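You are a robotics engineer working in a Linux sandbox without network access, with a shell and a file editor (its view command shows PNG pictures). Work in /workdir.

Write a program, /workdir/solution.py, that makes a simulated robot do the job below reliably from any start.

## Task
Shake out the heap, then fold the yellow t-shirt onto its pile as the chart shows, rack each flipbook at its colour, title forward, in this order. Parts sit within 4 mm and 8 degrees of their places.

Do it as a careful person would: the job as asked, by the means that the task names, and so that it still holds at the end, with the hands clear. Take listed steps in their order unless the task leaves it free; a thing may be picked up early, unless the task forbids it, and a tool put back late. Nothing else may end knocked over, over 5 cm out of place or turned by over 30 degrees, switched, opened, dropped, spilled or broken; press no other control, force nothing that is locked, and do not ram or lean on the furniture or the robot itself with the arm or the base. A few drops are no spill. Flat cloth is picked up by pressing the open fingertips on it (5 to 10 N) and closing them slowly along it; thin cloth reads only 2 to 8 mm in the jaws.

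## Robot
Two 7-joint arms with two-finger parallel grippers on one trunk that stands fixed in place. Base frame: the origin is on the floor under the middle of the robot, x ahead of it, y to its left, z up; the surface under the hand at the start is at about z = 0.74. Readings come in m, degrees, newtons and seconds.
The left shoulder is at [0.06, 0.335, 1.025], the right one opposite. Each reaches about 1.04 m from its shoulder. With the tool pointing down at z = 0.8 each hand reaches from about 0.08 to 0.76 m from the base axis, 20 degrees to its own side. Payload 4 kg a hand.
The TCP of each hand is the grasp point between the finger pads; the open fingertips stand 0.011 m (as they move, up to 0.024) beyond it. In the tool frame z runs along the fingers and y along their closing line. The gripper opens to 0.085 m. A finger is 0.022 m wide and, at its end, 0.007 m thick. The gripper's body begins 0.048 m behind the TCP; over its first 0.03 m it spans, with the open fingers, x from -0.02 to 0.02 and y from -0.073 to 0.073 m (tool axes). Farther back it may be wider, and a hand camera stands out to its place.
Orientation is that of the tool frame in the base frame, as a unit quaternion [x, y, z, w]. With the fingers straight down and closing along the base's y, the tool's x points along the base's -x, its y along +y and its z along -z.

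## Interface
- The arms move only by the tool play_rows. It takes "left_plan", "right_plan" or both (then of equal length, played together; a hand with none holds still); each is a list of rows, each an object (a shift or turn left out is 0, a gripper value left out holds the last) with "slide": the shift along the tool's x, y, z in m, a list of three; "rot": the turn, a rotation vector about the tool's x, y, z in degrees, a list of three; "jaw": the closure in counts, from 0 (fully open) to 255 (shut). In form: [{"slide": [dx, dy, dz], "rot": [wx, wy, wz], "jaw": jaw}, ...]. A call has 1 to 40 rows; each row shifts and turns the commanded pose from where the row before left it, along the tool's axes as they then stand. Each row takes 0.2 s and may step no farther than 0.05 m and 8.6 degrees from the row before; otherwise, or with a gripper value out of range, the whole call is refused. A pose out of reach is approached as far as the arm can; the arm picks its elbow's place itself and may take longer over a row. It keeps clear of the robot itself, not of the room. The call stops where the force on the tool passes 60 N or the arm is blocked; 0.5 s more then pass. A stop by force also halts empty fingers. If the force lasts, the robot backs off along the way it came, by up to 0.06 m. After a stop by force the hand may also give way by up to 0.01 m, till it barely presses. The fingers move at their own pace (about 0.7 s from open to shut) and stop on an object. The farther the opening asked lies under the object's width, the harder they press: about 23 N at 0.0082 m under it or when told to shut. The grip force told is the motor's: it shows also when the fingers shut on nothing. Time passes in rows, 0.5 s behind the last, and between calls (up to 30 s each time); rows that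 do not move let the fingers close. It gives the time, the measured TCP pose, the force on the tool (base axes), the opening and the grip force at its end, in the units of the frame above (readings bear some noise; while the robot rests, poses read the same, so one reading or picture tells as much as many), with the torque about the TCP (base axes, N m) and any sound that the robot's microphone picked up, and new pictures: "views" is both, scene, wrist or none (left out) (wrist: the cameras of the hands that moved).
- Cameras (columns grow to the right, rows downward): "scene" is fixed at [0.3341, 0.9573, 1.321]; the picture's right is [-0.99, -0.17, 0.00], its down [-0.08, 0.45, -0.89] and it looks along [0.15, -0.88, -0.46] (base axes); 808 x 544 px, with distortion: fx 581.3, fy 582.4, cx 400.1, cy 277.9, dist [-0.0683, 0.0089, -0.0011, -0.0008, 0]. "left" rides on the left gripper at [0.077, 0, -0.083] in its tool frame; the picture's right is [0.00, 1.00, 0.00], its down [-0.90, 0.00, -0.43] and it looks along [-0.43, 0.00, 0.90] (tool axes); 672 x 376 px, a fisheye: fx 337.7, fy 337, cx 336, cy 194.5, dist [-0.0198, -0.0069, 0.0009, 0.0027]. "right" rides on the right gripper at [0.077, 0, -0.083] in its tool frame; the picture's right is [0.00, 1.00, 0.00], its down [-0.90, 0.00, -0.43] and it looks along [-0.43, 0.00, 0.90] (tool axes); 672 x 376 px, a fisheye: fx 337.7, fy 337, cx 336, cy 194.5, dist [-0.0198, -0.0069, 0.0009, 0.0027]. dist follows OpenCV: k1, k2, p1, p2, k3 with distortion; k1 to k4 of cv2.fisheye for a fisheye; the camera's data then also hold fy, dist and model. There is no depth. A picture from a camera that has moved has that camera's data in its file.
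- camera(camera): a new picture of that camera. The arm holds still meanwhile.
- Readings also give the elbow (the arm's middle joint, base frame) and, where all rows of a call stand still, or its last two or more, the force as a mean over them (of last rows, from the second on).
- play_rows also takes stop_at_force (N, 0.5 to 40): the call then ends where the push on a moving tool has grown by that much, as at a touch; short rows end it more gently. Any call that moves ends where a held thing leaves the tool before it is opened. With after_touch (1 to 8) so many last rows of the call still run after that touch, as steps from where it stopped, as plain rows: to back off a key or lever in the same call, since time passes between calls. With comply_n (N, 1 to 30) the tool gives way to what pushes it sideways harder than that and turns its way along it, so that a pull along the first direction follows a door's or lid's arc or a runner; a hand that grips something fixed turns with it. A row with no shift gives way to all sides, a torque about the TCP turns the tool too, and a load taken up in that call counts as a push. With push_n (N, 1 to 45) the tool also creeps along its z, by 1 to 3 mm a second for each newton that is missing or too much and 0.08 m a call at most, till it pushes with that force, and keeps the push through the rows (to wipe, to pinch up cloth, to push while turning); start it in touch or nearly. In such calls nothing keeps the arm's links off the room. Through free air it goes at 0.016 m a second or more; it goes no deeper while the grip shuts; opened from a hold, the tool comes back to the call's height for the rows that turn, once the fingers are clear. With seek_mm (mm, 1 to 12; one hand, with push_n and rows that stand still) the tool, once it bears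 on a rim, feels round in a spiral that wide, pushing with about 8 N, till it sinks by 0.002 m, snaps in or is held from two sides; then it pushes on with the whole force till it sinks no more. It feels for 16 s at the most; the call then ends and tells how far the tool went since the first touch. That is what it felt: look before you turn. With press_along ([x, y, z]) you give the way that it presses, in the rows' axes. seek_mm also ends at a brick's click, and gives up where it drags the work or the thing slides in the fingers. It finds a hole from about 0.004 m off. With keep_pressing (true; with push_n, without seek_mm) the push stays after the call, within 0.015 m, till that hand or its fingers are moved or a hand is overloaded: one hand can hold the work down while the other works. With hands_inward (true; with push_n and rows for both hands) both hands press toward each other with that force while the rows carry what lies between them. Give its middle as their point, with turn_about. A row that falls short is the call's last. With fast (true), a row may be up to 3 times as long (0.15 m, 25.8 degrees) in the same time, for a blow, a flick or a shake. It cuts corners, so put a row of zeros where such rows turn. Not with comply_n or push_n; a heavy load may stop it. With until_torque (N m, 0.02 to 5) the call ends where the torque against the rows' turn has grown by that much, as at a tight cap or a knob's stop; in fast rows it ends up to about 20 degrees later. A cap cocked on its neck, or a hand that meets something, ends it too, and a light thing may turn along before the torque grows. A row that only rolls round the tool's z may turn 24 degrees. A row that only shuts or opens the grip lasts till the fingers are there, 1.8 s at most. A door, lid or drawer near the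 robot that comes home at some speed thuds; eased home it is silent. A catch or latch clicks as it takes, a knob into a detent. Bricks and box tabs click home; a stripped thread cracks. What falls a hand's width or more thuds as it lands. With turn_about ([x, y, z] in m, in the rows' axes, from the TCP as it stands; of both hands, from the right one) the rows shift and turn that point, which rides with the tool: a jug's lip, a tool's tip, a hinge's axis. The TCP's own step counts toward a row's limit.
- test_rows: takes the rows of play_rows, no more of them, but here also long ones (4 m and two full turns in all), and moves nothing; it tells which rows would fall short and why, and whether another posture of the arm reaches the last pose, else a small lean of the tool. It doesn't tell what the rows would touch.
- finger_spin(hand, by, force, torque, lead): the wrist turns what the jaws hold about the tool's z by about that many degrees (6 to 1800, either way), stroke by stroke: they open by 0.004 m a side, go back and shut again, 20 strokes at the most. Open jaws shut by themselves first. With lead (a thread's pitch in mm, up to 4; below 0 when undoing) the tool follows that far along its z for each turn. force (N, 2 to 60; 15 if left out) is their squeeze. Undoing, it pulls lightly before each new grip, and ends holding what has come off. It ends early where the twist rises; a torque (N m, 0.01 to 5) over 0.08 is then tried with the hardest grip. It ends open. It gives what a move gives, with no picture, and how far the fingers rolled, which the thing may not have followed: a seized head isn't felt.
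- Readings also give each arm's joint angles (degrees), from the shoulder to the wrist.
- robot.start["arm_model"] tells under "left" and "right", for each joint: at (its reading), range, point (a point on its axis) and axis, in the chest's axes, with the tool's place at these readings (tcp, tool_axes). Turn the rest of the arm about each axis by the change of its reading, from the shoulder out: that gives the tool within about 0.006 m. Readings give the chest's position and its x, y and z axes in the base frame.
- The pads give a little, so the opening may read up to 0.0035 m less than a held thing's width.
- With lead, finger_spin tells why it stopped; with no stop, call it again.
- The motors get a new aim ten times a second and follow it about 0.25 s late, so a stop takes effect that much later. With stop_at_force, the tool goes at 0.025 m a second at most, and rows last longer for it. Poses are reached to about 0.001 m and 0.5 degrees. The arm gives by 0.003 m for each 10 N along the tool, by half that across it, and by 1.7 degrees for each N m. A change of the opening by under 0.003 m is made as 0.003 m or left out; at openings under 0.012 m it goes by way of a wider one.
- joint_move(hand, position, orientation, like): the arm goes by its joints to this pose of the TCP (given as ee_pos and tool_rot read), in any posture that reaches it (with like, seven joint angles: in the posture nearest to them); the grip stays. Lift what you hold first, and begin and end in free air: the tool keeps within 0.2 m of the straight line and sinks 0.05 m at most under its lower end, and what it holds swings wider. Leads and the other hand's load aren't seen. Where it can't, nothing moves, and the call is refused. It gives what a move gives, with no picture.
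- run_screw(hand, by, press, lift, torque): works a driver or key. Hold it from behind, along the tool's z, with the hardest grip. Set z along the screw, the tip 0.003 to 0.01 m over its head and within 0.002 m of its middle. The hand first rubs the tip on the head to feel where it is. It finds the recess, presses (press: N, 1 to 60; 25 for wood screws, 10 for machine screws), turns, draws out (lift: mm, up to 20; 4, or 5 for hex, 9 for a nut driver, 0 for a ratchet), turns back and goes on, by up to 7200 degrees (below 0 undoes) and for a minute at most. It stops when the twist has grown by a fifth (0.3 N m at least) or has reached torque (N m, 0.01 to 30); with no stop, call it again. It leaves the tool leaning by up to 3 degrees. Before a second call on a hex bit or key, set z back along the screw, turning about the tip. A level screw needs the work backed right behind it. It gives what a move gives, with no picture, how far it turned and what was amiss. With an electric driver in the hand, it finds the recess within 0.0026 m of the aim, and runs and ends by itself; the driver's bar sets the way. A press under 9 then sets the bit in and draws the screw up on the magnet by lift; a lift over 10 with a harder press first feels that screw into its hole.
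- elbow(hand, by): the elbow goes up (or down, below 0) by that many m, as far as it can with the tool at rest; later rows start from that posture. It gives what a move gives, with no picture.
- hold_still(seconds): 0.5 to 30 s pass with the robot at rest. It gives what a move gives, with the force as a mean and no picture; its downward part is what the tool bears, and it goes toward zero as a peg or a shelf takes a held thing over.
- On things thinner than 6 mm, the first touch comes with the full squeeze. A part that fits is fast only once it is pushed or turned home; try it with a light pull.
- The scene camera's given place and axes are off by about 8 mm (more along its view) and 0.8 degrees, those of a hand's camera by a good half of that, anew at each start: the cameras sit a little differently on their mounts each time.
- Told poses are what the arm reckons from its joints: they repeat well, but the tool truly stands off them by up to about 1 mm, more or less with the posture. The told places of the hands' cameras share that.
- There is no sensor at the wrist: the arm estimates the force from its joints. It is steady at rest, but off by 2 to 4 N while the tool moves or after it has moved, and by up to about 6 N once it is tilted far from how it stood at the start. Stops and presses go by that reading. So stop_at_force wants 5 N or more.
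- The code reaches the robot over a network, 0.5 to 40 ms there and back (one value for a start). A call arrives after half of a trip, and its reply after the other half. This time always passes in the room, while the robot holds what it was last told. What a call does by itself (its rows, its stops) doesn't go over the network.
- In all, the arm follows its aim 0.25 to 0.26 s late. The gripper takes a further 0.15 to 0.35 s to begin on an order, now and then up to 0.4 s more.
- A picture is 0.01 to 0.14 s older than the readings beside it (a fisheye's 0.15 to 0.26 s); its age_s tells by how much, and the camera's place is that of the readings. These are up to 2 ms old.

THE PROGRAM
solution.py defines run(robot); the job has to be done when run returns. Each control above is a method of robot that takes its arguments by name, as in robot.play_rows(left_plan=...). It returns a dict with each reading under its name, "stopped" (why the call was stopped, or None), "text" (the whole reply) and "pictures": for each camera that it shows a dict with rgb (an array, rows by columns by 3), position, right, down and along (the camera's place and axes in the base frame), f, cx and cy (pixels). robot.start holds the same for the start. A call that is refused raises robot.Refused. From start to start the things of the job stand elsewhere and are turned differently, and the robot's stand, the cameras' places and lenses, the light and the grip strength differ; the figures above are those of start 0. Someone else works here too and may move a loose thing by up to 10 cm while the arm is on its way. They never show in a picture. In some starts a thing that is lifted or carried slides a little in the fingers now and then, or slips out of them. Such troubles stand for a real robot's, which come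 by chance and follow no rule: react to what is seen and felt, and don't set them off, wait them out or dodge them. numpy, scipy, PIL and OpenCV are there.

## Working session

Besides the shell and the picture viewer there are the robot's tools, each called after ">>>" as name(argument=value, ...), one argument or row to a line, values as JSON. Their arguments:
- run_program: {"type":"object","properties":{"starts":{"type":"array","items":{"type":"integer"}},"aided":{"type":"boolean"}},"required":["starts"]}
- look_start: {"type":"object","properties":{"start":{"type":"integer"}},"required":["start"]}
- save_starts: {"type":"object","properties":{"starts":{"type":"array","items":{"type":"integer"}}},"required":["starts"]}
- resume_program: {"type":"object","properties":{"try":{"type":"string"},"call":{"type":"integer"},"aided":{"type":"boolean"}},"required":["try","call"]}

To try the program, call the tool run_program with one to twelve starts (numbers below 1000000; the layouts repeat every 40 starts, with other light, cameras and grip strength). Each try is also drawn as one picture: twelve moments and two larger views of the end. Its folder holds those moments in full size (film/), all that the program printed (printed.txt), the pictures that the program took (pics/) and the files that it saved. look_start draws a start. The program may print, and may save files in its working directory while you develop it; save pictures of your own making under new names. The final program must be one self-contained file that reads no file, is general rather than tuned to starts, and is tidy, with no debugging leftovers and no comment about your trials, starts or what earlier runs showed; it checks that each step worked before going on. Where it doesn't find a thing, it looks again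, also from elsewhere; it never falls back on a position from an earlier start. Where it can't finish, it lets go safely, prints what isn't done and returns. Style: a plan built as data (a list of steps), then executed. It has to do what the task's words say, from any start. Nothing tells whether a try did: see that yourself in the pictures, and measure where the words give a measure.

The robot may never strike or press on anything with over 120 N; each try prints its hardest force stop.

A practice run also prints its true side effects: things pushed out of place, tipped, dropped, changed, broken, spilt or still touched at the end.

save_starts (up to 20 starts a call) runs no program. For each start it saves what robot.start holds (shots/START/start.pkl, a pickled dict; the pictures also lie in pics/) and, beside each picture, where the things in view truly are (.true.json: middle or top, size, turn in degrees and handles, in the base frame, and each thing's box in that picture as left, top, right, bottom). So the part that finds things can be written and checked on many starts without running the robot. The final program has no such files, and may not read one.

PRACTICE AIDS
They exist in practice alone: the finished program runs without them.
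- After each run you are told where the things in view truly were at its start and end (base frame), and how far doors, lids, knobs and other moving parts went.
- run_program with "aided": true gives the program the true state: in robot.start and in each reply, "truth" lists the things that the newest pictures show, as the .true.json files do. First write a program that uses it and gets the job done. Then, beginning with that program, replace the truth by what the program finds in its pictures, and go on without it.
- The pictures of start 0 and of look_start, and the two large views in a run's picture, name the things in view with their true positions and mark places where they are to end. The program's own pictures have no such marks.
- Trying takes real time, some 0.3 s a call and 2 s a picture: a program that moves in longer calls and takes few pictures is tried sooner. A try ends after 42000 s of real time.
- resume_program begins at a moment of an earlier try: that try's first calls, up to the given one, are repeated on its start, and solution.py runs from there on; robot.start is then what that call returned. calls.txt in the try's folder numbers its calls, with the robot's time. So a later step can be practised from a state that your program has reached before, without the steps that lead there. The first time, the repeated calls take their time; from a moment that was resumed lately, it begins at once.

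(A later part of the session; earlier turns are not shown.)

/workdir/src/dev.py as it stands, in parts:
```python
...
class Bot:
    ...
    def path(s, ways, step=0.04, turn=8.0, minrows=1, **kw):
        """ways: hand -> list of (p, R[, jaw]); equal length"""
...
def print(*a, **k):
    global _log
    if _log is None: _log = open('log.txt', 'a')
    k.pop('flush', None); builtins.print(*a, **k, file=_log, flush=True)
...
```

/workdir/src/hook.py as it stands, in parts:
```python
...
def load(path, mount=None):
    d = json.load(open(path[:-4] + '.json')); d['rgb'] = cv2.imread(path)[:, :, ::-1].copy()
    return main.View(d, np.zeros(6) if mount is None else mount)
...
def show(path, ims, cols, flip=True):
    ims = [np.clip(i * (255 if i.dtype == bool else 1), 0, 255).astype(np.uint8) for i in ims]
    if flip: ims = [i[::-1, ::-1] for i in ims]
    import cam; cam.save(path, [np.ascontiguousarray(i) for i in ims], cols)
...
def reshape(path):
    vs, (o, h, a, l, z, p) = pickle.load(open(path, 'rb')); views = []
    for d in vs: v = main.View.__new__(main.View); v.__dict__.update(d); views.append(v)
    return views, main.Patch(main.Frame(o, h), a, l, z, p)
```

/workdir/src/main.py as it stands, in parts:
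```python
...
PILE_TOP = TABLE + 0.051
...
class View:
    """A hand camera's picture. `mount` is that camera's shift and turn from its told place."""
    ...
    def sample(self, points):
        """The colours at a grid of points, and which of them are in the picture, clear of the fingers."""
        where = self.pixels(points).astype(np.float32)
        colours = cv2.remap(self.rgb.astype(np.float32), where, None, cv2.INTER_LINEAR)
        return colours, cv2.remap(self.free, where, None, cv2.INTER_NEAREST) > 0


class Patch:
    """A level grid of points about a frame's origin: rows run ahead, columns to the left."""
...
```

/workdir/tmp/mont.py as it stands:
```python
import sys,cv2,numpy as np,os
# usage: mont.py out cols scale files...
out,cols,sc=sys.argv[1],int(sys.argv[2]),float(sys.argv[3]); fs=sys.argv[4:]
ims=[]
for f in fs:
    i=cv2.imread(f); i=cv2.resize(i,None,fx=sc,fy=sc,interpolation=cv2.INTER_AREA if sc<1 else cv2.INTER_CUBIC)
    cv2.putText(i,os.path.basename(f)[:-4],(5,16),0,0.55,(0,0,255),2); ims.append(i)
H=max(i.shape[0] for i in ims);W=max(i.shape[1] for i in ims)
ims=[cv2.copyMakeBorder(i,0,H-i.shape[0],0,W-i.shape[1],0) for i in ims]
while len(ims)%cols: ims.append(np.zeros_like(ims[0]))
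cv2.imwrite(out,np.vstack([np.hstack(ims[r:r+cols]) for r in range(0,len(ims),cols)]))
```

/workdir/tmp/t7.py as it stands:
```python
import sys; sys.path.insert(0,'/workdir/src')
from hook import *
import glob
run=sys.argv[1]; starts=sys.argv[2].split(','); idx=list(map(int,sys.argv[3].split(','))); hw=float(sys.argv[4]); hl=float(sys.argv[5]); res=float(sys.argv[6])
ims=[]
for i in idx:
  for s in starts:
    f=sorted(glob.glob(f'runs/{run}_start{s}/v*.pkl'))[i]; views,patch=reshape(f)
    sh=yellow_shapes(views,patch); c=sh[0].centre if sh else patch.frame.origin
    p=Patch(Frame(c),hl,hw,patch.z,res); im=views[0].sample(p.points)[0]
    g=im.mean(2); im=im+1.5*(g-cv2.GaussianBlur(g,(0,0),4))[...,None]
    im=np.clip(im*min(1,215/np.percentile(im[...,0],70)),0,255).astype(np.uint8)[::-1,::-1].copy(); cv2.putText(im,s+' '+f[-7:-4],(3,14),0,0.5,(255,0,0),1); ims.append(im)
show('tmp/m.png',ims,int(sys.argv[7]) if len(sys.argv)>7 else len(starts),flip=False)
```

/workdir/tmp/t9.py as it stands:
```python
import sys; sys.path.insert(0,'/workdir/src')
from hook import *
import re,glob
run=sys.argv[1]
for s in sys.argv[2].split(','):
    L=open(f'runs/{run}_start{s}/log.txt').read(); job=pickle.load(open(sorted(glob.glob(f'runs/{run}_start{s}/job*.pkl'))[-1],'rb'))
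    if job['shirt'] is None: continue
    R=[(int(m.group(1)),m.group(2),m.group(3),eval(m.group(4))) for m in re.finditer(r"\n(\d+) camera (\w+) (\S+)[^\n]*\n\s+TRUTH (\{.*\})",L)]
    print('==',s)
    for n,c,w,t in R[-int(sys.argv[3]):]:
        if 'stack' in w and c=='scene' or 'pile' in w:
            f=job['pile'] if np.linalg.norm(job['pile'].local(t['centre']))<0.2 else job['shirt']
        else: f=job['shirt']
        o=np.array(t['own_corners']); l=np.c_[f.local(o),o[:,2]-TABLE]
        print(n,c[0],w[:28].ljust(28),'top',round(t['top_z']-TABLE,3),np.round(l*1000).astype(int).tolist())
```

View /workdir/tmp/m.png

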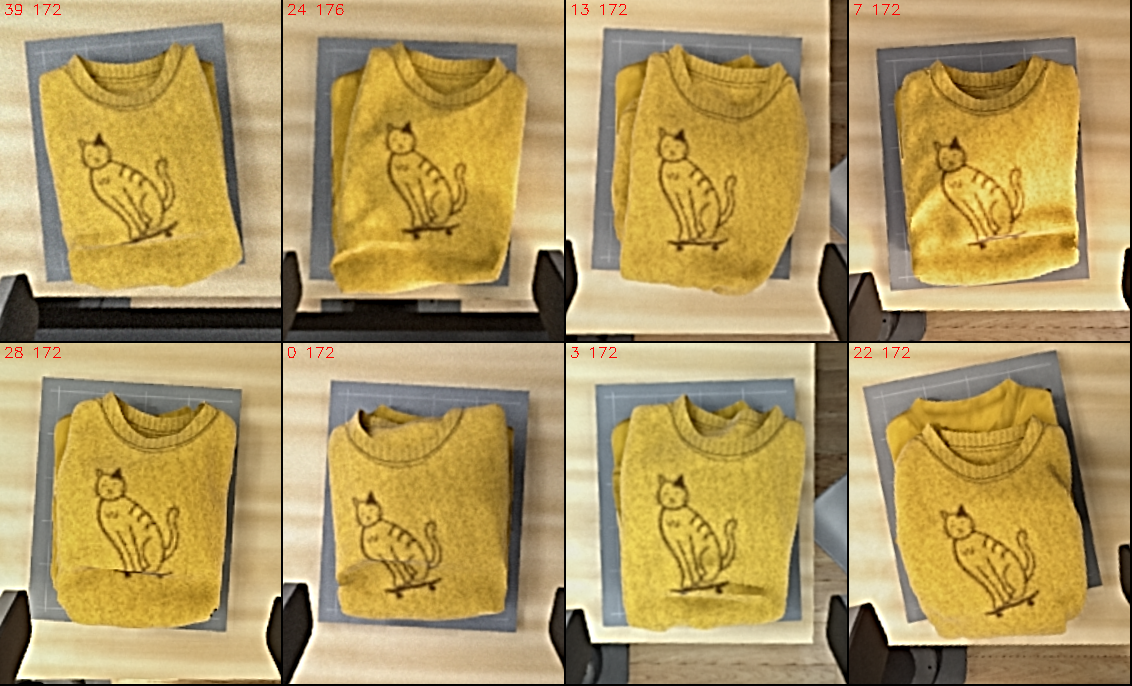

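```bash
cd /workdir; for s in 37 2; do echo == $s; grep "hem miss\|flat?\|print share\|Trouble\|camera scene" runs/024_start$s/log.txt | grep -v "_carry\|g<carry" | cut -c1-130 | awk '{ if ($2=="camera") print $1,$4; else print }' | tr '\n' ';' | sed 's/<spread_shirt[^;]*//g'; echo; done; python3 tmp/mont.py tmp/m.png 5 0.62 $(ls runs/024_start37/o*.png | tail -n +4) $(ls runs/024_start2/o*.png | tail -n +4)
```

```text
== 37
hem miss 0.035159352247637776;58 shake_out;60 shake_out;63 shake_out;71 shake_out;73 hang_and_lay<shake_out;76 hang_and_lay<shake_out;79 hang_and_lay<shake_out;hem miss 0.016483556187643335;97 regrip_cuffs;99 hang_and_lay<regrip_cuffs;102 hang_and_lay<regrip_cuffs;105 hang_and_lay<regrip_cuffs;hem miss 0.018849093118892088;119 shake_out;121 shake_out;124 shake_out;132 shake_out;134 hang_and_lay<shake_out;137 hang_and_lay<shake_out;140 hang_and_lay<shake_out;hem miss 0.016324141981407365;158 regrip_cuffs;160 hang_and_lay<regrip_cuffs;163 hang_and_lay<regrip_cuffs;166 hang_and_lay<regrip_cuffs;hem miss 0.006755400488425138;flat? 0.29068211983038733 [-0.021  0.029] [0.158 0.166] [0.157 0.16  0.    0.   ] [0.2877 0.356  0.    ] -8.047537314435205;182 lay_by_hem;184 lay_by_hem;187 lay_by_hem;190 lay_by_hem;hem miss 0.01177854978112679;flat? 0.43856366771786515 [0.031 0.028] [0.175 0.2  ] [0.147 0.15  0.145 0.147] [0.237  0.3861 0.    ] -2.7033623744950424;print share [np.float64(0.013699650063286427), np.float64(0.01399746854292309)];204 shake_out;206 shake_out;209 shake_out;217 shake_out;219 hang_and_lay<shake_out;222 hang_and_lay<shake_out;225 hang_and_lay<shake_out;hem miss 0.014895893477834777;243 regrip_cuffs;245 hang_and_lay<regrip_cuffs;248 hang_and_lay<regrip_cuffs;251 hang_and_lay<regrip_cuffs;hem miss 0.024358175223329247;
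== 2
hem miss 0.034757093966060665;58 shake_out;60 shake_out;63 shake_out;71 shake_out;73 hang_and_lay<shake_out;76 hang_and_lay<shake_out;79 hang_and_lay<shake_out;hem miss 0.016538812656171964;97 regrip_cuffs;99 hang_and_lay<regrip_cuffs;102 hang_and_lay<regrip_cuffs;105 hang_and_lay<regrip_cuffs;hem miss 0.01916458951058098;118 shake_out;120 shake_out;123 shake_out;131 shake_out;133 hang_and_lay<shake_out;136 hang_and_lay<shake_out;139 hang_and_lay<shake_out;hem miss 0.01645934042080192;157 regrip_cuffs;159 hang_and_lay<regrip_cuffs;162 hang_and_lay<regrip_cuffs;165 hang_and_lay<regrip_cuffs;hem miss 0.008031498781053047;flat? 0.2943336647869657 [-0.019  0.03 ] [0.156 0.177] [0.163 0.162 0.    0.   ] [ 0.2941 -0.1639  0.    ] -10.377361531747319;177 lay_by_hem;179 lay_by_hem;182 lay_by_hem;185 lay_by_hem;hem miss 0.0068407834550105705;flat? 0.43455730785371494 [0.028 0.023] [0.181 0.202] [0.159 0.161 0.162 0.16 ] [ 0.2447 -0.1381  0.    ] -2.6167278171086066;print share [np.float64(0.057255602710148165), np.float64(0.0591169682078773)];198 shake_out;200 shake_out;203 shake_out;211 shake_out;213 hang_and_lay<shake_out;216 hang_and_lay<shake_out;219 hang_and_lay<shake_out;hem miss 0.01899961407946323;
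```

View /workdir/tmp/m.png

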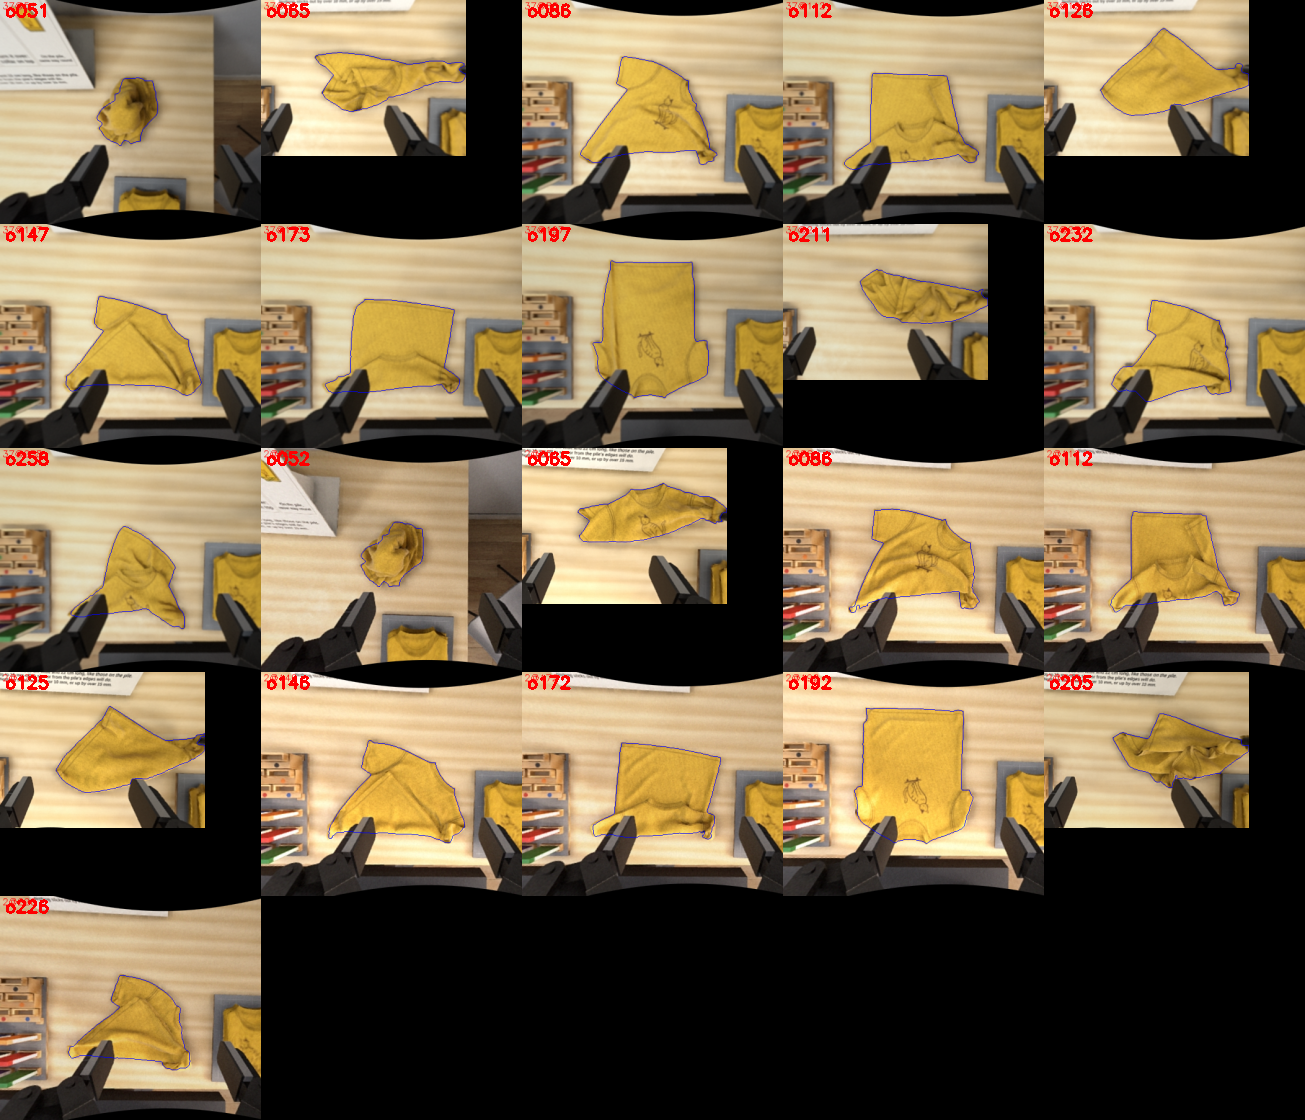

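```bash
cd /workdir; python3 tmp/t7.py 024 37,2 4,5,6 0.28 0.22 0.0012 2; cp tmp/m.png tmp/m1.png; python3 tmp/t8.py 024 37,2 regrip_cuffs_pinch:0,hang_and_lay_carry:2,hang_and_lay_carry:3 0.38 440 2; cp tmp/m.png tmp/m2.png
```

```text
(no output)
```

View /workdir/tmp/m1.png

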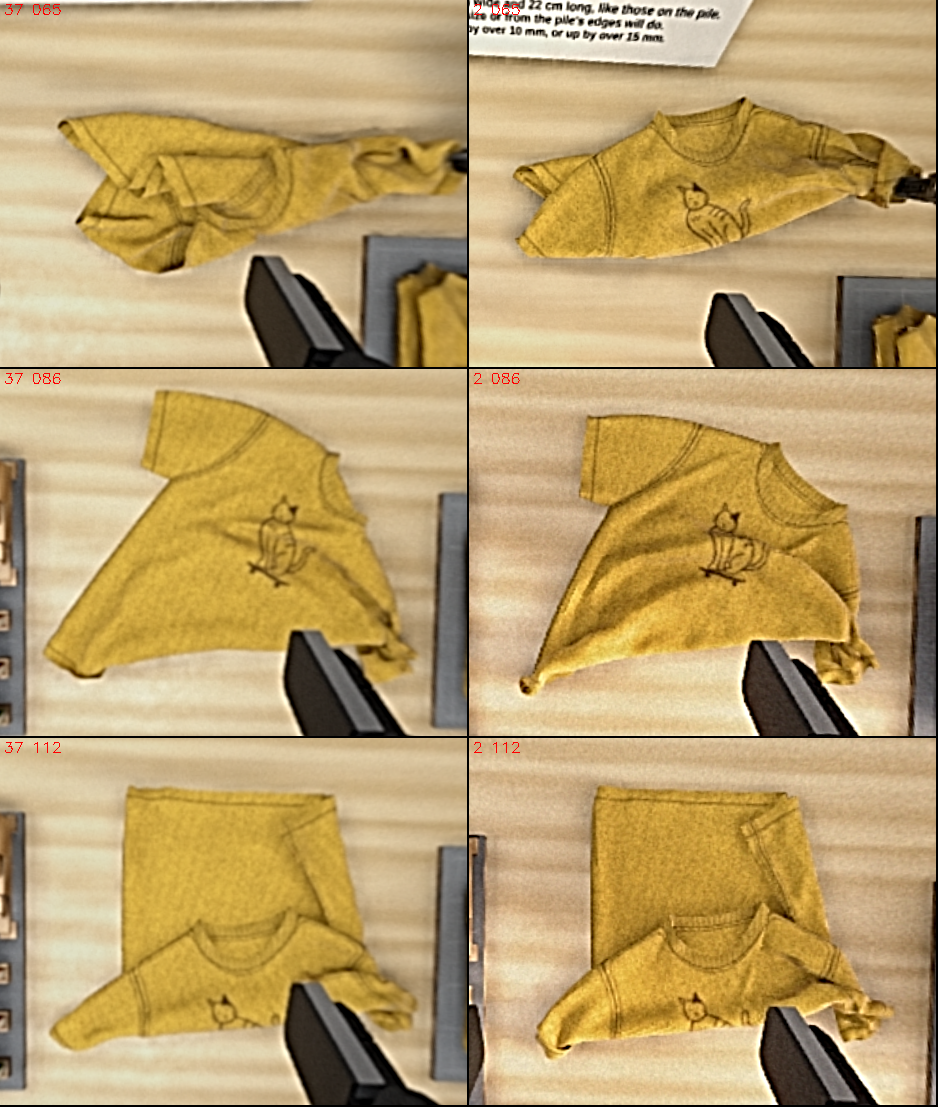

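View /workdir/tmp/m2.png

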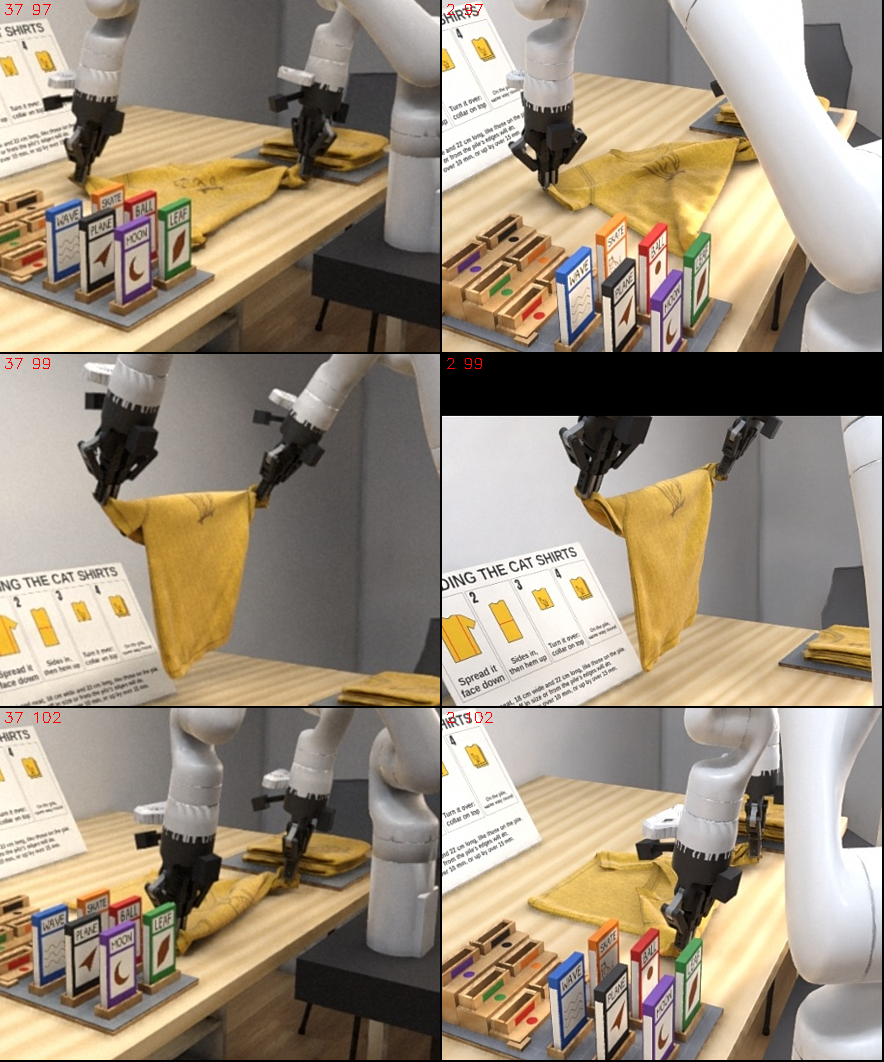

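```bash
cd /workdir; sed -n 118,160p runs/024_start24/log.txt | grep -v TRUTH | cut -c1-150; echo; sed -n 303,350p runs/024_start19/log.txt | grep -v TRUTH| cut -c1-150; for s in 31 19; do echo == $s; grep "hem miss\|flat?\|print share\|Trouble\|camera scene" runs/024_start$s/log.txt | grep -v "_carry\|g<carry" | cut -c1-130 | awk '{ if ($2=="camera") print $1,$4; else print }' | tr '\n' ';' | sed 's/<spread_shirt[^;]*//g' | sed 's/.*Trouble//'; echo; done; python3 tmp/mont.py tmp/m.png 5 0.62 $(ls runs/024_start31/o*.png | tail -n +11) $(ls runs/024_start19/o*.png | tail -n +11) $(ls runs/024_start24/o*.png | tail -n +5 | head -4)
```

```text
65 play_rows  follow<carry<shake_out<spread_shirt<execute t 146.0 real 292  
       r [ 0.6007 -0.0337  0.8128] F [-0.3, 2.4, 0.7] op 0.0019 32.6 q [25, 46, -5, 86, 6, 33, -4]
66 camera scene shake_out<spread_shirt<execute<run t 146.0 real 3  
67 play_rows  follow<move<shake_out<spread_shirt<execute t 147.6 real 86  
       l [0.5272 0.3708 1.0524] F [-1.7, 2.7, -1.9] op 0.0852 0.1 q [-24, 6, -10, 107, -20, 43, 23]
68 camera left look<shake_out<spread_shirt<execute<run t 147.6 real 3  
69 joint_move  travel<pinch<shake_out<spread_shirt<execute t 149.5 real 82  
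       l [0.525  0.3703 0.9135] F [0.8, 1.8, -1.1] op 0.0852 0.0 q [-6, 23, -1, 105, 0, 42, 1]
70 play_rows  follow<press_and_pinch<pinch<shake_out<spread_shirt t 151.4 real 78  
       l [0.5247 0.3706 0.7684] F [0.3, 0.9, 1.9] op 0.0355 0.3 q [-5, 39, 0, 113, 1, 18, 0]
71 play_rows  press_and_pinch<pinch<shake_out<spread_shirt<execute t 154.3 real 164  
       l [0.5251 0.3694 0.7687] F [0.0, -1.9, 6.6] op 0.0012 32.8 q [-5, 39, 0, 113, 0, 18, 0]
72 play_rows  follow<move<press_and_pinch<pinch<shake_out t 155.0 real 43  
       l [0.524  0.3704 0.7847] F [-1.5, -0.1, -4.7] op 0.0012 33.0 q [-6, 37, 0, 113, 1, 20, 0]
73 play_rows  jaws<press_and_pinch<pinch<shake_out<spread_shirt t 155.7 real 32  
       l [0.5243 0.3702 0.7852] F [-0.9, -0.3, -4.5] op 0.0012 33.0 q [-6, 37, 0, 113, 0, 20, 0]
74 camera scene shake_out<spread_shirt<execute<run t 155.7 real 2  
75 play_rows  follow<carry<hang_and_lay<shake_out<spread_shirt t 158.4 real 109  
       l [0.5961 0.4805 1.1604] F [-0.5, 0.7, 0.2] op 0.0008 32.9 q [-29, 16, -6, 75, -16, 66, 37]
       r [0.5939 0.0597 1.1637] F [-0.2, 1.1, 1.2] op 0.0019 32.9 q [45, 31, 4, 51, 14, 73, -33]
76 camera scene hang_and_lay<shake_out<spread_shirt<execute<run t 158.4 real 2  
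Trouble at 'shake the shirt out and spread it face down': the left hand lost the shirt
77 play_rows  follow<let_go<execute<run t 161.4 real 99  
       l [0.3345 0.418  0.8306] F [1.7, 1.6, -0.1] op 0.0008 33.6 q [-23, 18, 2, 138, -21, 20, 44]
       r [0.3279 0.1242 0.8355] F [-2.0, 1.5, 0.7] op 0.0019 33.3 q [77, 39, 10, 98, 21, 38, -85]
78 play_rows  jaws<let_go<execute<run t 162.7 real 91  
       l [0.3348 0.4184 0.8311] F [1.2, 1.7, 0.2] op 0.0208 0.0 q [-22, 18, 3, 138, -20, 21, 44]
79 play_rows  follow<move<let_go<execute<run t 163.8 real 78  
       l [0.3345 0.4181 0.9631] F [0.0, 0.0, -3.7] op 0.0208 0.1 q [-16, 0, 8, 124, -8, 51, 29]
80 play_rows  jaws<let_go<execute<run t 165.3 real 61  
       l [0.3349 0.4181 0.9631] F [0.1, 0.3, -3.3] op 0.0852 0.1 q [-16, 0, 8, 124, -8, 52, 29]
81 play_rows  jaws<let_go<execute<run t 166.4 real 28  
       r [0.3278 0.1245 0.8359] F [-2.5, 1.1, 0.5] op 0.0221 0.2 q [76, 39, 10, 98, 20, 39, -85]
82 play_rows  follow<move<let_go<execute<run t 167.6 real 12  
       r [0.3274 0.1245 0.9647] F [0.2, 2.6, -0.8] op 0.0221 0.1 q [75, 28, 8, 88, 18, 57, -78]
83 play_rows  jaws<let_go<execute<run t 169.3 real 5  
       r [0.3274 0.1248 0.9642] F [-0.2, 2.2, -0.5] op 0.0848 0.0 q [75, 28, 8, 88, 18, 57, -78]
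STEP shake the shirt out and spread it face down 83
84 joint_move  travel<park<observe<find_shirt<spread_shirt t 171.9 real 6  

       r [ 0.795  -0.2158  0.9141] F [-0.2, -1.0, 0.0] op 0.0852 0.0 q [-2, 49, 1, 70, -46, 42, 76]
145 joint_move  travel<pinch<fold_hem<execute<run t 263.4 real 8  
       l [ 0.7962 -0.1064  0.9135] F [-2.1, -1.4, 2.0] op 0.0852 0.0 q [25, 60, -2, 46, -19, 37, 31]
146 play_rows  follow<pinch<fold_hem<execute<run t 264.9 real 20  
       l [ 0.797  -0.106   0.7701] F [-2.4, 0.8, 6.2] op 0.0437 0.2 q [24, 70, -7, 50, -20, 23, 38]
       r [ 0.7955 -0.2158  0.7685] F [0.0, -1.9, 3.2] op 0.0432 0.1 q [-7, 62, -8, 73, -53, 28, 93]
147 play_rows  jaws<pinch<fold_hem<execute<run t 266.4 real 45  
       l [ 0.7962 -0.1057  0.7667] F [0.2, 0.3, 1.7] op 0.0 17.8 q [24, 71, -7, 51, -20, 22, 38]
       r [ 0.7952 -0.2153  0.7682] F [-0.5, -1.3, 3.8] op 0.0 16.0 q [-7, 62, -9, 73, -53, 27, 94]
148 play_rows  follow<press_and_pinch<pinch<fold_hem<execute t 267.8 real 39  
       l [ 0.7965 -0.1058  0.7691] F [0.1, 0.2, -0.7] op 0.0437 0.0 q [23, 71, -7, 50, -19, 23, 38]
149 play_rows  press_and_pinch<pinch<fold_hem<execute<run t 269.7 real 53  
       l [ 0.7949 -0.1089  0.7657] F [-1.7, -2.3, 6.5] op 0.0 12.2 q [24, 71, -7, 50, -19, 22, 38]
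150 play_rows  follow<move<press_and_pinch<pinch<fold_hem t 270.6 real 26  
       l [ 0.7961 -0.1067  0.7822] F [0.2, 0.1, 1.7] op 0.0 12.1 q [24, 69, -7, 50, -19, 24, 37]
151 play_rows  jaws<press_and_pinch<pinch<fold_hem<execute t 271.3 real 21  
       l [ 0.7962 -0.1064  0.7817] F [0.3, 0.7, 1.9] op 0.0 12.3 q [24, 70, -7, 50, -19, 24, 37]
152 play_rows  follow<press_and_pinch<pinch<fold_hem<execute t 272.4 real 28  
       l [ 0.7957 -0.1054  0.7671] F [-0.5, -0.2, 1.9] op 0.0456 0.1 q [23, 71, -8, 51, -19, 22, 38]
153 play_rows  press_and_pinch<pinch<fold_hem<execute<run t 274.6 real 63  
       l [ 0.7958 -0.1078  0.7667] F [-1.9, 0.1, 4.4] op 0.0 17.5 q [23, 71, -8, 51, -19, 22, 38]
154 play_rows  follow<move<press_and_pinch<pinch<fold_hem t 275.4 real 27  
       l [ 0.7961 -0.1055  0.7835] F [-1.4, -0.3, 2.7] op 0.0 17.3 q [23, 69, -7, 51, -19, 23, 37]
155 play_rows  jaws<press_and_pinch<pinch<fold_hem<execute t 276.1 real 21  
       l [ 0.7965 -0.1058  0.7835] F [-0.3, -1.1, 1.3] op 0.0 17.4 q [23, 69, -7, 51, -19, 23, 37]
156 play_rows  follow<press_and_pinch<pinch<fold_hem<execute t 277.1 real 28  
       r [ 0.7954 -0.2167  0.7689] F [0.3, -2.5, 2.2] op 0.0437 0.1 q [-7, 62, -9, 73, -53, 27, 93]
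157 play_rows  press_and_pinch<pinch<fold_hem<execute<run t 283.1 real 168  
       r [ 0.7959 -0.2156  0.7682] F [-0.9, -1.5, 6.9] op 0.0048 3.2 q [-8, 62, -10, 73, -53, 27, 94]
158 play_rows  follow<move<press_and_pinch<pinch<fold_hem t 284.3 real 31  
       r [ 0.795  -0.216   0.7829] F [-0.6, -1.4, 0.0] op 0.0019 21.3 q [-7, 60, -8, 74, -52, 28, 92]
159 play_rows  jaws<press_and_pinch<pinch<fold_hem<execute t 285.0 real 19  
       r [ 0.795 -0.216  0.783] F [-0.5, -1.4, 0.1] op 0.0019 21.9 q [-7, 60, -8, 74, -52, 28, 92]
160 camera scene fold_hem<execute<run t 285.0 real 2  
Trouble at 'fold the hem up': the left hand lost the shirt
161 play_rows  jaws<let_go<execute<run t 286.1 real 30  
       l [ 0.7966 -0.1058  0.7835] F [-0.7, 0.1, 2.1] op 0.0199 0.0 q [23, 69, -7, 51, -19, 23, 37]
162 play_rows  follow<move<let_go<execute<run t 287.7 real 67  
       l [ 0.7967 -0.106   0.9635] F [-0.6, 0.1, 2.6] op 0.0199 0.1 q [25, 58, -2, 41, -16, 44, 28]
163 play_rows  jaws<let_go<execute<run t 289.2 real 73  
       l [ 0.7971 -0.1058  0.9635] F [-0.5, 0.9, 0.7] op 0.0852 0.0 q [25, 58, -2, 41, -16, 44, 28]
164 play_rows  jaws<let_go<execute<run t 290.5 real 45  
       r [ 0.795  -0.2159  0.7829] F [0.0, -1.3, 0.1] op 0.0221 0.0 q [-7, 60, -8, 74, -52, 28, 92]
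165 play_rows  follow<move<let_go<execute<run t 292.0 real 19  
       r [ 0.7947 -0.217   0.9641] F [-0.4, -1.7, 0.4] op 0.0221 0.1 q [-1, 46, 3, 67, -43, 46, 71]
166 play_rows  jaws<let_go<execute<run t 293.5 real 4  
       r [ 0.795  -0.2168  0.9636] F [-0.7, -1.7, 0.8] op 0.0852 0.0 q [-1, 46, 2, 67, -43, 46, 72]
== 31
 at 'turn the shirt over onto its pile': the folded shirt is not of the chart's size;hem miss 0.03332199402123197;171 shake_out;173 shake_out;176 shake_out;184 shake_out;186 hang_and_lay<shake_out;189 hang_and_lay<shake_out;192 hang_and_lay<shake_out;hem miss 0.018205113919147257;210 regrip_cuffs;212 hang_and_lay<regrip_cuffs;215 hang_and_lay<regrip_cuffs;218 hang_and_lay<regrip_cuffs;hem miss 0.007371959908213778;flat? 0.3516145063635118 [0.07  0.013] [0.221 0.166] [0.157 0.151 0.149 0.096] [ 0.5036 -0.2028  0.    ] 32.95495731866604;230 lay_by_hem;232 lay_by_hem;235 lay_by_hem;238 lay_by_hem;hem miss 0.00815631822112511;flat? 0.3874219253931471 [0.037 0.016] [0.214 0.166] [0.156 0.146 0.143 0.125] [ 0.5304 -0.1505  0.    ] 9.932220156943771;250 lay_by_hem;252 lay_by_hem;255 lay_by_hem;258 lay_by_hem;hem miss 0.0059353770841517745;flat? 0.3650905608169575 [0.03  0.005] [0.206 0.171] [0.154 0.147 0.146 0.13 ] [ 0.541  -0.1747  0.    ] 11.977205692694236;270 lay_by_hem;272 lay_by_hem;275 lay_by_hem;278 lay_by_hem;hem miss 0.008302657426700182;flat? 0.33424453932577075 [0.018 0.011] [0.185 0.167] [0.146 0.147 0.134 0.137] [ 0.5441 -0.1587  0.    ] 8.16615548482304;291 shake_out;293 shake_out;296 shake_out;304 shake_out;306 hang_and_lay<shake_out;309 hang_and_lay<shake_out;312 hang_and_lay<shake_out;hem miss 0.0252135977159003;
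== 19
 at 'fold the hem up': the left hand lost the shirt;hem miss 0.04220103889954874;179 shake_out;181 shake_out;184 shake_out;192 shake_out;194 hang_and_lay<shake_out;197 hang_and_lay<shake_out;200 hang_and_lay<shake_out;hem miss 0.019923465018088834;218 regrip_cuffs;220 hang_and_lay<regrip_cuffs;223 hang_and_lay<regrip_cuffs;226 hang_and_lay<regrip_cuffs;hem miss 0.021218958159385515;239 shake_out;241 shake_out;244 shake_out;252 shake_out;254 hang_and_lay<shake_out;257 hang_and_lay<shake_out;260 hang_and_lay<shake_out;hem miss 0.014445307712501156;278 regrip_cuffs;280 hang_and_lay<regrip_cuffs;283 hang_and_lay<regrip_cuffs;286 hang_and_lay<regrip_cuffs;hem miss 0.0036217165159419954;flat? 0.2788234195278016 [ 0.012 -0.026] [0.15  0.152] [0.155 0.159 0.    0.   ] [ 0.4722 -0.1595  0.    ] -0.4780507049871465;
```

View /workdir/tmp/m.png

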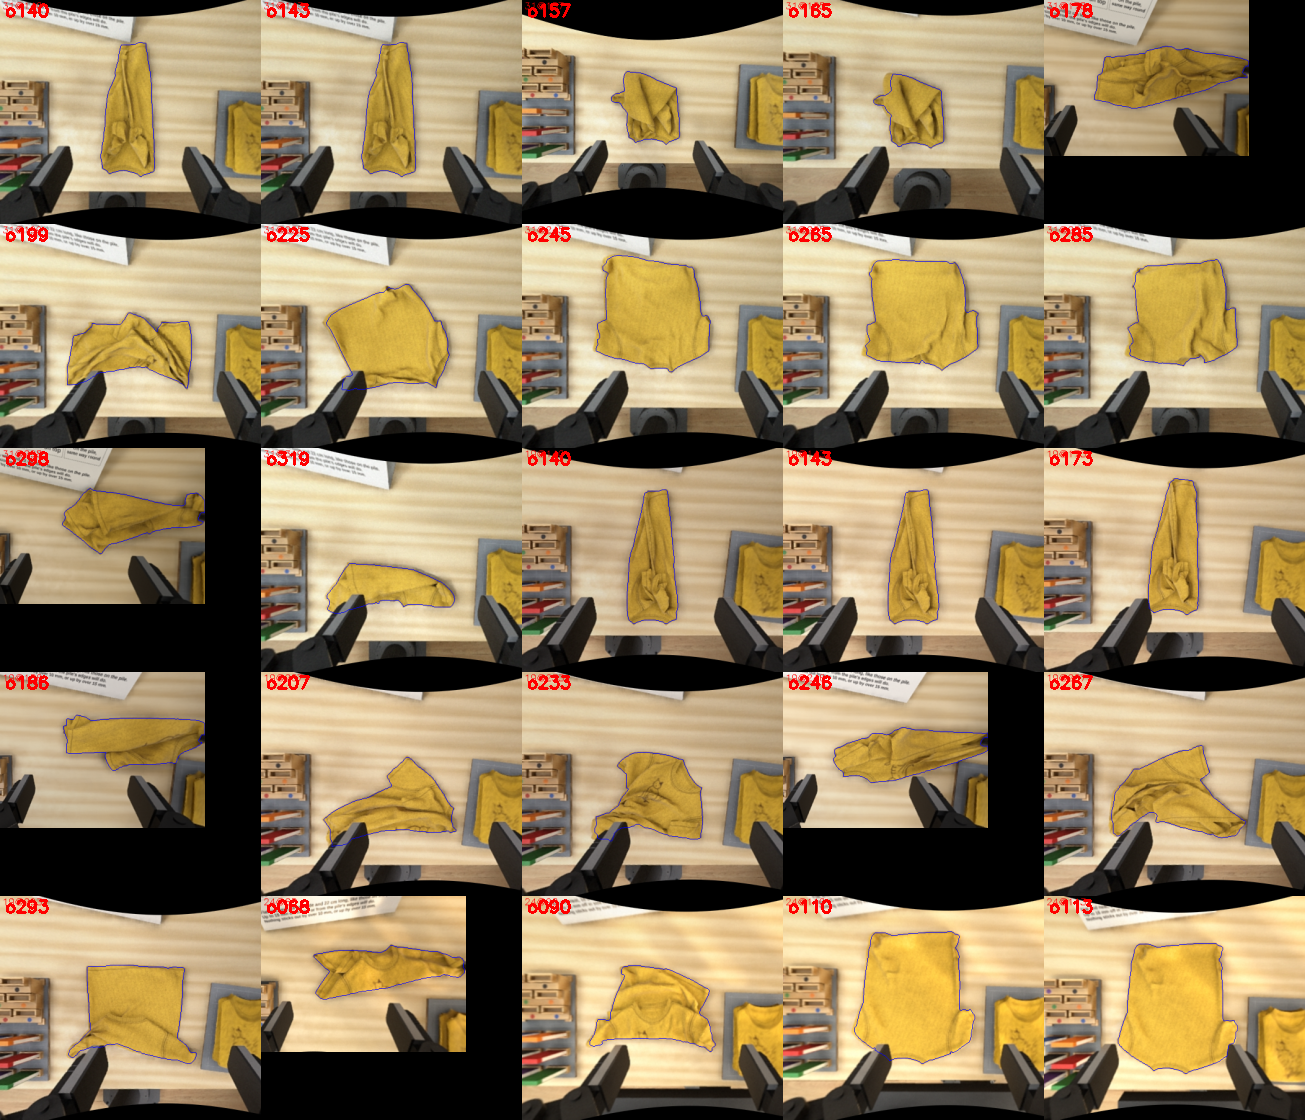

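```bash
cd /workdir; python3 tmp/t7.py 024 39,24,13,28,3,7,0,22 -3 0.115 0.24 0.0013 8; cp tmp/m.png tmp/m1.png;  python3 tmp/t7.py 024 39,24,13,28,3,7,0,22 -2 0.115 0.14 0.0013 8; python3 -c "
import cv2,numpy as np
a=cv2.imread('tmp/m1.png');b=cv2.imread('tmp/m.png');cv2.imwrite('tmp/m.png',np.vstack([a,b]))"; python3 tmp/t9.py 024 39,24,13,28,3,7,0,22 100 | awk '/==/ || /look_at_shirt|fold_hem|stack_shirt|look_at_pile/' | head -0
```

```text
Traceback (most recent call last):
  File "/workdir/tmp/t9.py", line 15, in <module>
    print(n,c[0],w[:28].ljust(28),'top',round(t['top_z']-TABLE,3),np.round(l*1000).astype(int).tolist())
    ~~~~~^^^^^^^^^^^^^^^^^^^^^^^^^^^^^^^^^^^^^^^^^^^^^^^^^^^^^^^^^^^^^^^^^^^^^^^^^^^^^^^^^^^^^^^^^^^^^^^
BrokenPipeError: [Errno 32] Broken pipe
```

View /workdir/tmp/m.png

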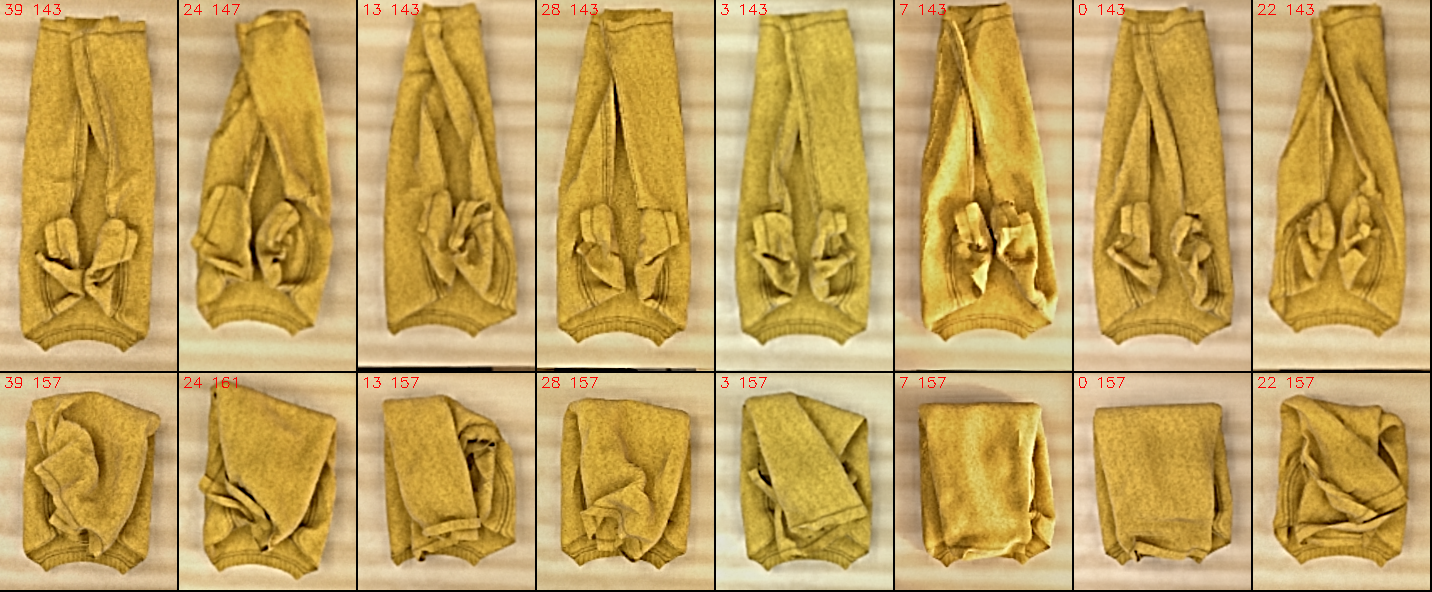

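```bash
cd /workdir; cat > tmp/t11.py <<'E'
import sys; sys.path.insert(0,'/workdir/src')
from hook import *
import glob,re
def mk(d):
    v=main.View.__new__(main.View); v.__dict__.update(d); return v
def heights(views,frame,zs,ha=0.15,hl=0.125,pitch=0.001):
    C=[]
    for z in zs:
        p=Patch(frame,ha,hl,z,pitch); G=[]
        for v in views:
            c,seen=v.sample(p.points); g=c[...,:2].mean(2); g=cv2.GaussianBlur(g,(0,0),0.7)-cv2.GaussianBlur(g,(0,0),3); G.append(g/np.sqrt(cv2.GaussianBlur(g*g,(0,0),4)+0.5)*seen)
        C.append(sum(cv2.GaussianBlur(a*b,(0,0),4) for a,b in itertools.combinations(G,2)))
    C=np.array(C); return zs[C.argmax(0)],C.max(0)
if __name__=='__main__':
  ims=[]
  for s in sys.argv[2].split(','):
    d=f'runs/{sys.argv[1]}_start{s}'; job=pickle.load(open(sorted(glob.glob(d+'/job*.pkl'))[-1],'rb'))
    views=reshape(sorted(glob.glob(d+'/v*.pkl'))[-1])[0]+[mk(x) for x in pickle.load(open(d+'/stereo_a.pkl','rb'))[:2]]
    H,c=heights(views,job['pile'],np.arange(0.735,0.86,0.001))
    im=cv2.applyColorMap(np.clip((H-PILE_TOP+0.01)/0.06*255,0,255).astype(np.uint8),cv2.COLORMAP_TURBO)[:,:,::-1].copy()
    cv2.rectangle(im,(125-91,150-110),(125+91,150+110),(255,255,255),1)
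    core=H[150-85:150+75,125-65:125+65]-PILE_TOP
    print(s,np.round(1000*np.percentile(core,[2,10,50,90,98])), 'profile',np.round(1000*(np.median(H[:,95:155],1)[40:260:10]-PILE_TOP)).astype(int).tolist())
    im=im[::-1,::-1].copy(); cv2.putText(im,s,(3,14),0,0.5,(255,255,255),1); ims.append(im)
  show('tmp/m.png',ims,4,flip=False)
E
python3 tmp/t11.py 024 39,24,13,28,3,7,0,22; python3 tmp/t9.py 024 7,0 100 > /tmp/o.txt; grep "==\|fold_hem\|look_at_pile\|stack_shirt" /tmp/o.txt | grep -v survey| cut -c1-140; grep -A1 "^172 camera" runs/024_start{7,0}/log.txt | grep TRUTH | cut -c1-900
```

```text
39 [-25.  20.  33.  42.  54.] profile [30, 30, 29, 35, 36, 35, 37, 39, 41, 41, 43, 42, 43, 40, 37, 33, 25, 21, 9, 15, 17, -9]
24 [-27.  19.  31.  37.  46.] profile [23, 26, 25, 25, 28, 28, 31, 33, 37, 37, 36, 36, 34, 34, 32, 29, 27, 20, 17, 14, 9, 9]
13 [-38.   6.  29.  41.  45.] profile [24, -49, 12, 43, 35, 39, 39, 41, 41, 39, 39, 38, 36, 32, 29, 23, 17, 11, 4, 1, 1, -1]
28 [ 5. 17. 32. 41. 43.] profile [16, 32, 28, 27, 20, 30, 36, 37, 38, 39, 41, 42, 41, 41, 39, 34, 28, 22, 14, 8, 3, -2]
3 [-39.  20.  33.  40.  43.] profile [18, 25, 23, 32, 31, 35, 31, 30, 32, 35, 37, 38, 40, 40, 38, 36, 31, 26, 20, 13, 4, -4]
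7 [-23.  21.  32.  39.  42.] profile [-31, 26, 26, 23, 29, 33, 32, 32, 34, 38, 40, 40, 40, 39, 37, 35, 30, 25, 17, 3, 7, -2]
0 [-30.  20.  36.  43.  57.] profile [18, 26, 27, 23, 31, 31, 39, 43, 39, 38, 37, 41, 41, 39, 42, 39, 35, 31, 29, 22, 14, -3]
22 [-14.   1.  28.  38.  44.] profile [27, 31, 33, 33, 36, 35, 38, 36, 35, 35, 32, 30, 21, 19, 10, 7, 4, -1, -8, -10, -22, -14]
== 7
43 r look<look_down<look_at_pile< top 0.12 [[489, -354, 2], [435, -340, 1], [417, -239, 1], [461, -431, 5]]
46 r look<look_down<look_at_pile< top 0.12 [[489, -354, 2], [435, -340, 1], [417, -239, 1], [461, -431, 5]]
148 s fold_hem<execute<run         top 0.043 [[429, -11, 7], [416, 44, 12], [160, -41, 23], [135, 39, 14]]
150 s fold_hem<execute<run         top 0.052 [[37, -5, 36], [47, 43, 34], [155, -39, 23], [132, 39, 12]]
153 s fold_hem<execute<run         top 0.046 [[33, -11, 12], [30, 37, 6], [156, -40, 22], [133, 39, 12]]
162 s stack_shirt<execute<run      top 0.042 [[50, -12, 13], [45, 35, 6], [167, -40, 17], [141, 38, 11]]
164 s stack_shirt<execute<run      top 0.306 [[106, 26, 106], [121, 11, 102], [119, -36, 210], [122, 35, 181]]
168 s stack_shirt<execute<run      top 0.094 [[53, 34, 69], [64, 19, 58], [-10, -30, 62], [21, 35, 71]]
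172 r look<look_down<look_at_pile< top 0.094 [[53, 34, 69], [64, 19, 58], [-10, -30, 62], [21, 35, 71]]
== 0
43 r look<look_down<look_at_pile< top 0.12 [[485, -311, 2], [430, -316, 1], [379, -228, 1], [485, -393, 5]]
46 r look<look_down<look_at_pile< top 0.12 [[485, -311, 2], [430, -316, 1], [379, -228, 1], [485, -393, 5]]
148 s fold_hem<execute<run         top 0.045 [[420, -25, 8], [427, 9, 14], [146, -63, 25], [133, 57, 25]]
150 s fold_hem<execute<run         top 0.048 [[41, -10, 28], [34, 19, 33], [139, -57, 23], [129, 59, 17]]
153 s fold_hem<execute<run         top 0.047 [[36, -14, 9], [21, 14, 5], [141, -57, 22], [131, 55, 18]]
162 s stack_shirt<execute<run      top 0.042 [[52, -12, 8], [37, 15, 5], [151, -57, 19], [145, 56, 14]]
164 s stack_shirt<execute<run      top 0.303 [[111, 5, 103], [121, 5, 89], [109, -55, 184], [117, 58, 195]]
168 s stack_shirt<execute<run      top 0.093 [[74, 13, 67], [82, -10, 68], [15, -59, 56], [17, 59, 64]]
172 r look<look_down<look_at_pile< top 0.093 [[74, 13, 67], [82, -10, 68], [15, -59, 56], [17, 59, 64]]
runs/024_start7/log.txt-       TRUTH {'centre': [0.403, -0.431, 0.807], 'corners': [[0.309, -0.362, 0.809], [0.327, -0.517, 0.811], [0.519, -0.514, 0.797], [0.507, -0.345, 0.791]], 'top_z': 0.834, 'own_corners': [[0.468, -0.39, 0.809], [0.48, -0.404, 0.798], [0.411, -0.46, 0.802], [0.436, -0.392, 0.811]], 'lies_open': 0.25, 'neck': [0.512, -0.427, 0.792]}
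runs/024_start0/log.txt-       TRUTH {'centre': [0.497, -0.294, 0.808], 'corners': [[0.407, -0.221, 0.81], [0.41, -0.377, 0.811], [0.604, -0.374, 0.814], [0.593, -0.206, 0.79]], 'top_z': 0.833, 'own_corners': [[0.583, -0.29, 0.807], [0.591, -0.313, 0.808], [0.523, -0.361, 0.796], [0.527, -0.243, 0.804]], 'lies_open': 0.25, 'neck': [0.598, -0.285, 0.795]}
```

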